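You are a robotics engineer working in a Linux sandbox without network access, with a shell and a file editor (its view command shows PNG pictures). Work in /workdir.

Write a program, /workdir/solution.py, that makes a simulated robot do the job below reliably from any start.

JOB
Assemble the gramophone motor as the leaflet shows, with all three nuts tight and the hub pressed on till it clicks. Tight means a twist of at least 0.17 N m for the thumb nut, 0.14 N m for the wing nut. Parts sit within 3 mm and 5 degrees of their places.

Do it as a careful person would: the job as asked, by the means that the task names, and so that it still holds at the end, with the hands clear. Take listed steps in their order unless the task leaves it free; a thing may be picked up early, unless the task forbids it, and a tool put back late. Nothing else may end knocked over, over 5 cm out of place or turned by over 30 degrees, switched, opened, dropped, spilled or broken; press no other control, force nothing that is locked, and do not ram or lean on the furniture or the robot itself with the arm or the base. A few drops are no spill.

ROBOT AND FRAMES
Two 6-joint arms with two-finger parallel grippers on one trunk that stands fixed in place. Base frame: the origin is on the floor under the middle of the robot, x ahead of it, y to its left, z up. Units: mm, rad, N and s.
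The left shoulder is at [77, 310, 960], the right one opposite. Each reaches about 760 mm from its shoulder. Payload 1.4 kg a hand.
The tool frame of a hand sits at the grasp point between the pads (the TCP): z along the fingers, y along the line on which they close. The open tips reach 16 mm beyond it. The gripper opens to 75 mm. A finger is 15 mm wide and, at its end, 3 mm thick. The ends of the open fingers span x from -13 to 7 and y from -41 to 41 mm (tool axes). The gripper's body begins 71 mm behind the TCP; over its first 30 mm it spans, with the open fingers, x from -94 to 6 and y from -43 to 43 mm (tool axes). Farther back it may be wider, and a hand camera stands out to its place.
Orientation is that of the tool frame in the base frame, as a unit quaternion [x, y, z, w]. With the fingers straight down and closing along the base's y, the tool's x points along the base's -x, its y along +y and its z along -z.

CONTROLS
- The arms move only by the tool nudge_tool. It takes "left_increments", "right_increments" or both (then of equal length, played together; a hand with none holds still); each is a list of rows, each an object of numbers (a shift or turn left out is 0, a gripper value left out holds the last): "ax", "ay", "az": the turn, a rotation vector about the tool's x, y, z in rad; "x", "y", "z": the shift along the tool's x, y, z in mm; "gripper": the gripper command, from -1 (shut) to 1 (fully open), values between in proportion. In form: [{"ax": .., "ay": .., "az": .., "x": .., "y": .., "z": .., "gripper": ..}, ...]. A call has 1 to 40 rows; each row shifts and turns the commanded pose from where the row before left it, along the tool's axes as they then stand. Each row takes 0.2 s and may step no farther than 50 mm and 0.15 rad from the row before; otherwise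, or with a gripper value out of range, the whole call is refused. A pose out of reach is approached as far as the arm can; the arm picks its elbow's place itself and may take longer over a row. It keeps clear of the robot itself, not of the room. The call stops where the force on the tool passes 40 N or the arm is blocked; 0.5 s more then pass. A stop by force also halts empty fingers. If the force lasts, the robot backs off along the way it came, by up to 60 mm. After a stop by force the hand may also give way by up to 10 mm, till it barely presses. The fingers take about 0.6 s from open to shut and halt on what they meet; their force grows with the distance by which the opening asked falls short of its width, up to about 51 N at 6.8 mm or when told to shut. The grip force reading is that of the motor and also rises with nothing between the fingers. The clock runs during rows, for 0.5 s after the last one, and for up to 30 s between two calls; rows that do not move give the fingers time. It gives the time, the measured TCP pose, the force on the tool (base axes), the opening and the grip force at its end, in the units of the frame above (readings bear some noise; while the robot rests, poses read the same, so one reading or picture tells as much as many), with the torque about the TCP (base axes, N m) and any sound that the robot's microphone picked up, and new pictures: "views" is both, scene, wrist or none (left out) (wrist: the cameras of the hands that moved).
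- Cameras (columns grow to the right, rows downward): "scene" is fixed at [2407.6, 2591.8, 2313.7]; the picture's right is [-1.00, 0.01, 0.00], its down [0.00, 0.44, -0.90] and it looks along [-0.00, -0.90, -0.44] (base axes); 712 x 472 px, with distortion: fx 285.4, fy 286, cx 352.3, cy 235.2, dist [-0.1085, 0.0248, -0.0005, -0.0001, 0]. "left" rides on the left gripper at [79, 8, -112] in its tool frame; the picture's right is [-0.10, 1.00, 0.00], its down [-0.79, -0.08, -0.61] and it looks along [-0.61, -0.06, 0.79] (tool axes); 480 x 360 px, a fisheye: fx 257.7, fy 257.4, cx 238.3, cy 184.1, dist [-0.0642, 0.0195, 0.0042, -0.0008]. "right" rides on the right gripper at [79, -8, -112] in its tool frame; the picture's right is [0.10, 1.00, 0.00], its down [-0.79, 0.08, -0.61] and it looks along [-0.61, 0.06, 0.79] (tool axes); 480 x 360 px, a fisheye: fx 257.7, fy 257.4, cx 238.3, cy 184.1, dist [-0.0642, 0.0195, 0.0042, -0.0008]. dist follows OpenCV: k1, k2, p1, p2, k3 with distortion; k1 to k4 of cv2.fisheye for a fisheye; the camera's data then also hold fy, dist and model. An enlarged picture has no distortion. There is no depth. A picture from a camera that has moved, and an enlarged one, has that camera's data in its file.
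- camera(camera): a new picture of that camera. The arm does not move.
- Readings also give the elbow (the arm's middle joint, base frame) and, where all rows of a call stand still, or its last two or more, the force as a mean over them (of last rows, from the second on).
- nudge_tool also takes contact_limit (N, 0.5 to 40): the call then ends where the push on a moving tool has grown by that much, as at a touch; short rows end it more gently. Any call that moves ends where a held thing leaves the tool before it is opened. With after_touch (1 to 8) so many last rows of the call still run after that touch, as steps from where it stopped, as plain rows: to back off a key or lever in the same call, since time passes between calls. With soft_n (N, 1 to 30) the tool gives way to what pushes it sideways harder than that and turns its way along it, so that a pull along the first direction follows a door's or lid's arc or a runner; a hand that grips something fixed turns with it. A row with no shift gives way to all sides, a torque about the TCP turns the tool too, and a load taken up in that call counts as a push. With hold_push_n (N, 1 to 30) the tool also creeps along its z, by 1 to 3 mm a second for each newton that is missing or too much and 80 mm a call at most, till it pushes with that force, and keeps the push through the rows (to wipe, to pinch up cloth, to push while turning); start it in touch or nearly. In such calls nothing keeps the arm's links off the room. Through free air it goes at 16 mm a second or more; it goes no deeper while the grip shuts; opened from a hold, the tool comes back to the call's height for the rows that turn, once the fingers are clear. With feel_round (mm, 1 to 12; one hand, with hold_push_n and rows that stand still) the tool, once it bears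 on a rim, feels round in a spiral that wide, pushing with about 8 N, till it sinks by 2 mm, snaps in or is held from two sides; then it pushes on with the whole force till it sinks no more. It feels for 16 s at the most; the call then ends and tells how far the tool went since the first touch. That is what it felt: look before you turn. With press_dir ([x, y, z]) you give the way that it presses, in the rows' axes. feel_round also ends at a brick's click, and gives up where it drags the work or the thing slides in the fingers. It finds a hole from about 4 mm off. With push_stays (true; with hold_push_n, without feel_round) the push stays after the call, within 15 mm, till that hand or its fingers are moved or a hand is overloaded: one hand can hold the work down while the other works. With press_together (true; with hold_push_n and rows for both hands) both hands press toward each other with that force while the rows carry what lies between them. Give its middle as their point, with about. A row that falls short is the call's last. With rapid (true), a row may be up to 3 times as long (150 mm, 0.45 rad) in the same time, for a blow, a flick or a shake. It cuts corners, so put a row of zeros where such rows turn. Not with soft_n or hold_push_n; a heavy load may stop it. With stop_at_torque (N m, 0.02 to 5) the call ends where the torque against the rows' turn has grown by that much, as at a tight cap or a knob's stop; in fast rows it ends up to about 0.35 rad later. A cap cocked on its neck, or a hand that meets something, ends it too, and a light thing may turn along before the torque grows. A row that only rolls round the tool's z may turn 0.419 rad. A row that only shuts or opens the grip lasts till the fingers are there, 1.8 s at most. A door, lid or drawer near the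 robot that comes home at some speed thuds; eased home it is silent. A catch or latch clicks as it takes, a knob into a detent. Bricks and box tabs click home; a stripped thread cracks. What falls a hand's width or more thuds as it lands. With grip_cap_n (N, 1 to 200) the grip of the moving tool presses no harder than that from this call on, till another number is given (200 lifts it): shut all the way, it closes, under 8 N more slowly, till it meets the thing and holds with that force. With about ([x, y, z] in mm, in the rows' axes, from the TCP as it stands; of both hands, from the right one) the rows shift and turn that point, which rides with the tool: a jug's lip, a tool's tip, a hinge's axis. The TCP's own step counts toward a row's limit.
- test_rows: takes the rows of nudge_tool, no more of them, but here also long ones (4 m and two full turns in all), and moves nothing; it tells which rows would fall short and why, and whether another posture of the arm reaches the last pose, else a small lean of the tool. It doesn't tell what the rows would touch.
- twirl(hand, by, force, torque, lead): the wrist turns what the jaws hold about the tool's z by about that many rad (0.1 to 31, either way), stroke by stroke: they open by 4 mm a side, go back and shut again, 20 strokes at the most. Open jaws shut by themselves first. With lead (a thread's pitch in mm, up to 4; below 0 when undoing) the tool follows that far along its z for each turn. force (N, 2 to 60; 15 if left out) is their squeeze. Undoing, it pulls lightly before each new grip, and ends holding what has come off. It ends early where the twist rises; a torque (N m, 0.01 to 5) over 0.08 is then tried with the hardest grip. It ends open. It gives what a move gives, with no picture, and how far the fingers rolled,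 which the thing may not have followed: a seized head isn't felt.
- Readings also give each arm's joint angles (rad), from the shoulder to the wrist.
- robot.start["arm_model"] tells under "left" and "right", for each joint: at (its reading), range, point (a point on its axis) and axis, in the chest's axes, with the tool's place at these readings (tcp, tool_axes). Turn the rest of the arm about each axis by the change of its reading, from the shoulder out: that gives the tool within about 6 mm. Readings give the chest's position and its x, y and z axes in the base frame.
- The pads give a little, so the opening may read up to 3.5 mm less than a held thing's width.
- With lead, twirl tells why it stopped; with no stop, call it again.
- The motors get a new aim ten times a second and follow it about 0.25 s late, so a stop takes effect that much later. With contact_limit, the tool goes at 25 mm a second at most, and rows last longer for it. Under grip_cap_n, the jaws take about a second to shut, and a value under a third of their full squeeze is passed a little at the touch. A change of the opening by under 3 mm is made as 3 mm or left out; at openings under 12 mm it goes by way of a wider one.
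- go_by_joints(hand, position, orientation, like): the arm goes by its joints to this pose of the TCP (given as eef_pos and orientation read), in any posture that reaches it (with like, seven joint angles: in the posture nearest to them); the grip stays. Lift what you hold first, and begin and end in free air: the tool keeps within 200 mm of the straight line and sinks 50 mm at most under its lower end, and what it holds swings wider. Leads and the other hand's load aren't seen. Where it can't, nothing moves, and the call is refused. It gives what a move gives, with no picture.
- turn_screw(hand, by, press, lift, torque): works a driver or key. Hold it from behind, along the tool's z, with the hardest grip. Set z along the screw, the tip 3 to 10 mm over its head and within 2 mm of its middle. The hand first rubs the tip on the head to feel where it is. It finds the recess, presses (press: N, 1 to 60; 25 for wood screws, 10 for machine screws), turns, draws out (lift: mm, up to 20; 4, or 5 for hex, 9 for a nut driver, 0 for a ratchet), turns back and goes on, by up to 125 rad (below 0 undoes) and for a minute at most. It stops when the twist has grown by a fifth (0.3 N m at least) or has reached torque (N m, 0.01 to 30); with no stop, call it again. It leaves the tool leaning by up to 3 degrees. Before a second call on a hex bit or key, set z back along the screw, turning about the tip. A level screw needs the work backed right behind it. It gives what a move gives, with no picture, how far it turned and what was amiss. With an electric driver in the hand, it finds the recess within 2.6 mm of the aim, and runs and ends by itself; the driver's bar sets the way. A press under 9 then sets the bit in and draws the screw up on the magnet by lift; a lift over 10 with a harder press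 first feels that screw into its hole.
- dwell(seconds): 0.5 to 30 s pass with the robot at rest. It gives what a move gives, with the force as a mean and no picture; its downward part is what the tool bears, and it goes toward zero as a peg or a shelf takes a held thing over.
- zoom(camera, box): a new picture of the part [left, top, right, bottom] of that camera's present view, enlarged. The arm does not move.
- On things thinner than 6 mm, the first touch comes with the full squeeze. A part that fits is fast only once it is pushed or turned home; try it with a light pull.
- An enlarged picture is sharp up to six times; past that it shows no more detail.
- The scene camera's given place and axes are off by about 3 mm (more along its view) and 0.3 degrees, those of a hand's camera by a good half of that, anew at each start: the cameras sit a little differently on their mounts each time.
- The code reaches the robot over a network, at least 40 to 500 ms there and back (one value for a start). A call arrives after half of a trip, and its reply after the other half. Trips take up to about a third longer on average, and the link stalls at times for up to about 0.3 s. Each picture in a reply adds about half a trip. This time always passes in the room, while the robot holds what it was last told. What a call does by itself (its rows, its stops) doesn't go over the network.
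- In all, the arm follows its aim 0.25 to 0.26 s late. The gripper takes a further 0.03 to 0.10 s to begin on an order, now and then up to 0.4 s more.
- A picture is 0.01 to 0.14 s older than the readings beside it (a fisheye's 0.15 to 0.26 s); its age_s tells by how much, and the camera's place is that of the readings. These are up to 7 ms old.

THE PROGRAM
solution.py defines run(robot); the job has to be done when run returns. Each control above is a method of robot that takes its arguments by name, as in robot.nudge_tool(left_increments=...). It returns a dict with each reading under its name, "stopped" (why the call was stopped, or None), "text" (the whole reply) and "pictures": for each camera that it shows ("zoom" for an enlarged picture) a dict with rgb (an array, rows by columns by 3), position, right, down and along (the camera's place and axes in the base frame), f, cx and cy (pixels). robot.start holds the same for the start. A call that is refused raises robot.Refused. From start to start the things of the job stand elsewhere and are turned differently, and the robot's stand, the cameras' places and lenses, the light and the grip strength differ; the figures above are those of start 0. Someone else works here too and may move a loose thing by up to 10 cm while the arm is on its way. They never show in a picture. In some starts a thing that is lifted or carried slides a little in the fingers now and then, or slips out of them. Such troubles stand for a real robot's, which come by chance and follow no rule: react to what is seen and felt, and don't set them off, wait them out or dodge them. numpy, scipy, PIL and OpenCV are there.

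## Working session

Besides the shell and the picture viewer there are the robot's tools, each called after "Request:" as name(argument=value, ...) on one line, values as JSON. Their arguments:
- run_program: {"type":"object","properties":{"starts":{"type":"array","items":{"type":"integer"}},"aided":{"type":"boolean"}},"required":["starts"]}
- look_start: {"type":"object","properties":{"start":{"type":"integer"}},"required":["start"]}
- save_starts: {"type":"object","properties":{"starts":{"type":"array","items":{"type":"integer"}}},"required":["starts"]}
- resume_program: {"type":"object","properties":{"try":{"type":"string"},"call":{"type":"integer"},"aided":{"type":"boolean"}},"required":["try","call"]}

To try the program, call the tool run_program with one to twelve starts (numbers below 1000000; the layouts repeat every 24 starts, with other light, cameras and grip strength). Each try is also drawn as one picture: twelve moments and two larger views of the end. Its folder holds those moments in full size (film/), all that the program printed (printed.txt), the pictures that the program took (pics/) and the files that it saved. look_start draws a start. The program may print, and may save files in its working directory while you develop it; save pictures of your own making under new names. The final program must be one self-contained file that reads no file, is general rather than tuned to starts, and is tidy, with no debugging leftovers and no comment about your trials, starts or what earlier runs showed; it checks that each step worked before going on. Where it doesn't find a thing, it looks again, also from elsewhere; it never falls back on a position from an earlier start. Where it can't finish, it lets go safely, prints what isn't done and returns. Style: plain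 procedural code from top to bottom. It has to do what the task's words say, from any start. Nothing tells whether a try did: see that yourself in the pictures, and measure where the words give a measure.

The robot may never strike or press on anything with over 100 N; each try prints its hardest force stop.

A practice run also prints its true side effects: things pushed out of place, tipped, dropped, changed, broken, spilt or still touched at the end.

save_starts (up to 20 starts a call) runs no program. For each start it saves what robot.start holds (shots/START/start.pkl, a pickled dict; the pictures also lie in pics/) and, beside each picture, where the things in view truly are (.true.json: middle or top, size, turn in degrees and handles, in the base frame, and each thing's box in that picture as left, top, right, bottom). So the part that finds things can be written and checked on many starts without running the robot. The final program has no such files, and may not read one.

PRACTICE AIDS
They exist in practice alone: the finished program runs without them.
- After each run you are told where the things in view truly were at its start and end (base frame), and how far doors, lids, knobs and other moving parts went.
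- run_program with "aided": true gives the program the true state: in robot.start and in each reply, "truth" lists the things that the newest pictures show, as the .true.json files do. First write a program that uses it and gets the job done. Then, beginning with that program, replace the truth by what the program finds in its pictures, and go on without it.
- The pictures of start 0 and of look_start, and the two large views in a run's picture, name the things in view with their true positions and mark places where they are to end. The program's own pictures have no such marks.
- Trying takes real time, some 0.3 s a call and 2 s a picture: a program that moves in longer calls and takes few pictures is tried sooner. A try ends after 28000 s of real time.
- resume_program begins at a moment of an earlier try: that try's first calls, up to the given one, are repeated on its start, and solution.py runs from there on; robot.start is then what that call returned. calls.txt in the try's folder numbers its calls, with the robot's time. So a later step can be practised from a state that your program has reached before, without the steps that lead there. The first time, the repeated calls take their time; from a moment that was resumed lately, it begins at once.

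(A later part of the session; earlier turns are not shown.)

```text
truly, at the start (base frame, mm): spring barrel middle [570.0, 165.0, 768.0], turned -90.0 degrees; second wheel middle [570.0, -220.0, 788.0], turned -90.0 degrees; turntable spindle middle [570.0, -370.0, 805.0], turned -90.0 degrees; governor middle [570.0, -300.0, 789.0], turned -90.0 degrees; speed brake middle [497.0, -360.0, 790.0], turned -90.0 degrees; pillar middle [490.0, -235.0, 791.0], turned -90.0 degrees; pillar middle [490.0, -295.0, 791.0], turned -90.0 degrees; motor bridge middle [475.0, 233.0, 771.0], turned -90.0 degrees; pawl middle [438.0, -280.0, 757.0], turned 161.0 degrees; ratchet wheel middle [700.0, 216.0, 744.0], turned 127.0 degrees; thumb nut middle [413.0, 145.0, 759.0], turned -148.0 degrees; thumb nut middle [337.0, 160.0, 759.0], turned 165.0 degrees; wing nut middle [396.0, 262.0, 760.0], turned -128.0 degrees; turntable hub middle [555.0, 301.0, 768.0], turned -33.0 degrees; bridge rest middle [475.0, 233.0, 757.0], turned -90.0 degrees; motor bed middle [465.0, -35.0, 804.0], turned -90.0 degrees
truly, at the end (base frame, mm): spring barrel middle [465.0, 15.0, 786.0], turned -133.0 degrees; second wheel middle [465.0, -30.0, 798.0], turned -38.0 degrees; turntable spindle middle [465.0, -66.0, 813.0], turned -45.0 degrees; governor middle [464.0, -94.0, 799.0], turned -15.0 degrees; speed brake middle [436.0, -94.0, 798.0], turned -90.0 degrees; pillar middle [465.0, 65.0, 799.0], turned -35.0 degrees; pillar middle [465.0, -136.0, 799.0], turned 173.0 degrees; motor bridge middle [465.0, -36.0, 839.0], turned -90.0 degrees; pawl middle [469.0, -11.0, 843.0], turned -89.0 degrees; ratchet wheel middle [465.0, 15.0, 842.0], turned 72.0 degrees; thumb nut middle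 [465.0, -135.0, 845.0], turned 158.0 degrees; thumb nut middle [465.0, 65.0, 845.0], turned 158.0 degrees; wing nut middle [465.0, 15.0, 857.0], turned 137.0 degrees; turntable hub middle [465.0, -66.0, 861.0], turned -85.0 degrees; bridge rest middle [475.0, 233.0, 757.0], turned -90.0 degrees; peg board middle [529.0, -296.0, 767.0], turned -90.0 degrees
t=1105 r=4316/3346]   ov168 bed_offset left score 0.60/989 moved [-2.4 -0.7 -0.7  0.1 -0.1 -0.1] 
[525 t=1105 r=4319/3349]   ov169 HEIGHT wing nut 2.3 score 0.62 [  1.8  49.7 106.8] head 47 tilt 0 TRUE [  0.  50. 105.] d [-2.  0. -2.] yaw 137.0 tilt 0
[525 t=1105 r=4319/3349] checkpoint wing nut
[525 t=1105 r=4320/3349] PLAN hub left cost 1.7 leans 31 30 from [ 91.62 337.57  15.96] to SEAT
[526 t=1110 r=4327/3356]   travel left miss [ 0.3  0.8 -1.3 -0.2 -0.1  0.3] gap 67.8 
[527 t=1110 r=4331/3358]   ov170 identify left ['hub'] [ 91.62 337.57  15.96] -> True (hub merit 0.70 score 0.70 [ 93.2 336.9  16.4] head 6 tilt 0 TRUE [ 90. 336.  16.] d [-3. -1. -0.] yaw -33.0 tilt 0)
[529 t=1115 r=4338/3365]   ov171 refit left hub score 0.69/897 moved [-1.4  0.7  0.3  0.3  0.  -0.1] [ 91.8 337.6  16.6] head 7 tilt 0 TRUE [ 90. 336.  16.] d [-2. -2. -1.] yaw -33.0 tilt 0
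[530 t=1116 r=4341/3367]     steer drop 0.0 miss [ 0.5 -0.1 -1.1  0.2  0.1  0.2] z 26.5 slack 1.5 Fz 1.3
[532 t=1120 r=4358/3385]   took hub True gap 46.5 grip force 59.6
[533 t=1124 r=4367/3393]   travel left miss [ 0.7 -1.9  1.4 -0.2 -0.1 -0.1] gap 46.5 weight 0.8
[534 t=1124 r=4369/3395]   ov172 held hub True score 0.62 moved [-0.2 -0.  -0.2 -0.1  0.1  0. ] gap 46.5 [ -0.9 -29.3 134.1] head -45 tilt 0 TRUE [  0. -28. 134.] d [ 1.  1. -0.] yaw -85.0 tilt 0
[535 t=1124 r=4374/3397]   ov173 bed_offset left score 0.55/981 moved [-1.5 -0.8  1.  -0.1 -0.2 -0.2] 
[536 t=1127 r=4378/3402]     steer drop 0.0 miss [ 0.  -0.3 -1.9 -0.1  0.  -0. ] z 144.4 slack -0.3 Fz -0.3
[537 t=1127 r=4380/3403]   ov174 bed_offset left score 0.56/974 moved [-0.1  0.1  0.5 -0.  -0.   0. ] 
[538 t=1129 r=4383/3407]     steer drop 6.0 miss [-0.  -1.   4.5 -0.3 -0.  -0.2] z 139.5 slack 0.7 Fz 0.3
[539 t=1130 r=4385/3408]     steer drop 3.0 miss [ 0.3  0.4  2.3  0.2 -0.2 -0.1] z 137.2 slack 1.4 Fz -1.5
[540 t=1132 r=4395/3418]     steer drop 7.2 miss [-0.3 -0.7 12.5 -0.3 -0.2  0.1] z 124.6 slack 4.3 Fz -0.9
[540 t=1132 r=4395/3418]   touch_down True goal [ -4.79 -28.43 122.02]
[541 t=1134 r=4408/3431]   lowered, height -0.7
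[545 t=1140 r=4465/3488] HEARD snap
[545 t=1142 r=4465/3488]   pressed True [-0.2  1.6 20.1]
[549 t=1148 r=4495/3516]   ov175 bed_offset left score 0.56/1018 moved [-0.3  1.   1.2 -0.1 -0.2  0.1] 
[550 t=1148 r=4498/3518]   ov176 HEIGHT hub -1.9 score 0.69 [  1.1 -31.7 108.1] head -45 tilt 0 TRUE [  0. -31. 109.] d [-1.  1.  1.] yaw -85.0 tilt 0
[550 t=1148 r=4498/3518] checkpoint hub
The motor is assembled.

start 103: the program ran to its end; ended at 1683 s after 640 calls; force stops 2, the hardest at 53 N; side effects: none; picture: runs/039_start103/film.png
truly, at the start (base frame, mm): spring barrel middle [599.0, 173.0, 768.0], turned 8.0 degrees; second wheel middle [570.0, -220.0, 788.0], turned -90.0 degrees; turntable spindle middle [570.0, -370.0, 805.0], turned -90.0 degrees; governor middle [570.0, -300.0, 789.0], turned -90.0 degrees; speed brake middle [497.0, -360.0, 790.0], turned -90.0 degrees; pillar middle [490.0, -235.0, 791.0], turned -90.0 degrees; pillar middle [490.0, -295.0, 791.0], turned -90.0 degrees; motor bridge middle [475.0, 233.0, 771.0], turned -90.0 degrees; pawl middle [316.0, 19.0, 745.0], turned 81.0 degrees; ratchet wheel middle [699.0, 238.0, 744.0], turned 111.0 degrees; thumb nut middle [364.0, 135.0, 759.0], turned -159.0 degrees; thumb nut middle [409.0, -283.0, 759.0], turned -120.0 degrees; wing nut middle [406.0, 175.0, 760.0], turned -2.0 degrees; turntable hub middle [590.0, 2.0, 768.0], turned 57.0 degrees; bridge rest middle [475.0, 233.0, 757.0], turned -90.0 degrees; motor bed middle [465.0, -35.0, 804.0], turned -90.0 degrees
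truly, at the end (base frame, mm): spring barrel middle [465.0, 15.0, 786.0], turned -39.0 degrees; second wheel middle [465.0, -30.0, 798.0], turned -34.0 degrees; turntable spindle middle [466.0, -66.0, 813.0], turned -45.0 degrees; governor middle [465.0, -94.0, 799.0], turned -15.0 degrees; speed brake middle [437.0, -94.0, 798.0], turned -90.0 degrees; pillar middle [466.0, 66.0, 799.0], turned -38.0 degrees; pillar middle [466.0, -135.0, 799.0], turned -128.0 degrees; motor bridge middle [465.0, -34.0, 839.0], turned -90.0 degrees; pawl middle [469.0, -10.0, 843.0], turned -90.0 degrees; ratchet wheel middle [465.0, 15.0, 842.0], turned 56.0 degrees; thumb nut middle [465.0, 65.0, 845.0], turned -170.0 degrees; thumb nut middle [465.0, -135.0, 845.0], turned -121.0 degrees; wing nut middle [465.0, 15.0, 857.0], turned 61.0 degrees; turntable hub middle [465.0, -66.0, 861.0], turned 73.0 degrees; bridge rest middle [476.0, 233.0, 757.0], turned -90.0 degrees; peg board middle [529.0, -296.0, 767.0], turned -90.0 degrees
34 r=5815/4033]   ov187 HEIGHT wing nut 0.7 score 0.57 [  0.7  49.5 105.2] head 151 tilt 0 TRUE [  0.  50. 105.] d [-1.  1. -0.] yaw 61.0 tilt 0
[613 t=1634 r=5815/4033] checkpoint wing nut
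[613 t=1634 r=5816/4033] PLAN hub left cost 2.5 leans 35 35 from [127.69  35.31  15.93] to SEAT
[614 t=1639 r=5819/4036]   travel left miss [-0.5  2.  -3.   0.   0.3  0.4] gap 67.8 
[615 t=1639 r=5822/4037]   ov188 identify left ['hub'] [127.69  35.31  15.93] -> True (hub merit 0.73 score 0.76 [127.8  35.3  16.6] head -68 tilt 0 TRUE [125.  37.  16.] d [-3.  2. -1.] yaw 57.0 tilt 0)
[617 t=1642 r=5826/4041]   ov189 refit left hub score 0.76/848 moved [-1.5 -0.9  0.4 -0.1  0.1  0. ] [126.2  34.4  17.1] head -62 tilt 0 TRUE [125.  37.  16.] d [-1.  3. -1.] yaw 57.0 tilt 0
[618 t=1644 r=5828/4043]     steer drop 0.0 miss [ 0.2 -1.3 -1.7  0.1  0.1  0.5] z 27.1 slack 4.1 Fz -0.1
[619 t=1645 r=5829/4044]     steer drop 0.0 miss [ 0.5 -0.1  1.  -0.2 -0.1 -0.1] z 24.4 slack 2.7 Fz 0.9
[621 t=1649 r=5842/4057]   took hub True gap 46.4 grip force 57.9
[622 t=1652 r=5846/4061]   travel left miss [ 3.1 -1.8  5.3 -0.5 -0.9  0.3] gap 46.4 weight 1.3
[623 t=1652 r=5847/4062]   ov190 held hub True score 0.64 moved [-0.1  0.1  0.1 -0.  -0.1  0. ] gap 46.4 [ -3.2 -29.2 130.4] head -45 tilt 1 TRUE [ -4. -28. 129.] d [-1.  1. -1.] yaw 73.0 tilt 1
[624 t=1652 r=5849/4064]   ov191 bed_offset left score 0.53/974 moved [ 0.  -0.7  1.9 -0.1 -0.3  0.1] 
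[625 t=1654 r=5854/4068]     steer drop 0.0 miss [ 0.6 -0.5  0.4 -0.1 -0.2  0.2] z 140.1 slack -4.0 Fz -1.9
[626 t=1654 r=5855/4069]   ov192 bed_offset left score 0.53/990 moved [-0.3  0.   0.   0.  -0.  -0. ] 
[627 t=1656 r=5857/4072]     steer drop 6.0 miss [-2.6  0.9  1.2  0.6  0.6  0.2] z 139.3 slack 1.5 Fz -0.1
[628 t=1657 r=5860/4074]     steer drop 5.2 miss [ 0.6 -0.   6.3  0.1  0.2  0.3] z 133.0 slack 0.2 Fz -2.2
[629 t=1660 r=5867/4082]     steer drop 5.4 miss [ 0.5 -1.2  8.5 -0.5 -0.3 -0.2] z 124.5 slack 6.5 Fz -0.9
[629 t=1660 r=5867/4082]   touch_down True goal [ -4.17 -28.01 119.57]
[630 t=1662 r=5880/4094]   lowered, height -1.3
[634 t=1668 r=5932/4146] HEARD snap
[634 t=1670 r=5932/4146]   pressed True [ 1.  -1.6 19. ]
[638 t=1676 r=5960/4173]   ov193 bed_offset left score 0.53/1060 moved [ 0.8  1.2  1.6 -0.1 -0.5  0.3] 
[639 t=1676 r=5963/4175]   ov194 HEIGHT hub -1.6 score 0.70 [  1.3 -32.1 108.4] head -45 tilt 0 TRUE [  0. -31. 109.] d [-1.  1.  1.] yaw 73.0 tilt 0
[639 t=1676 r=5963/4175] checkpoint hub
The motor is assembled.
```

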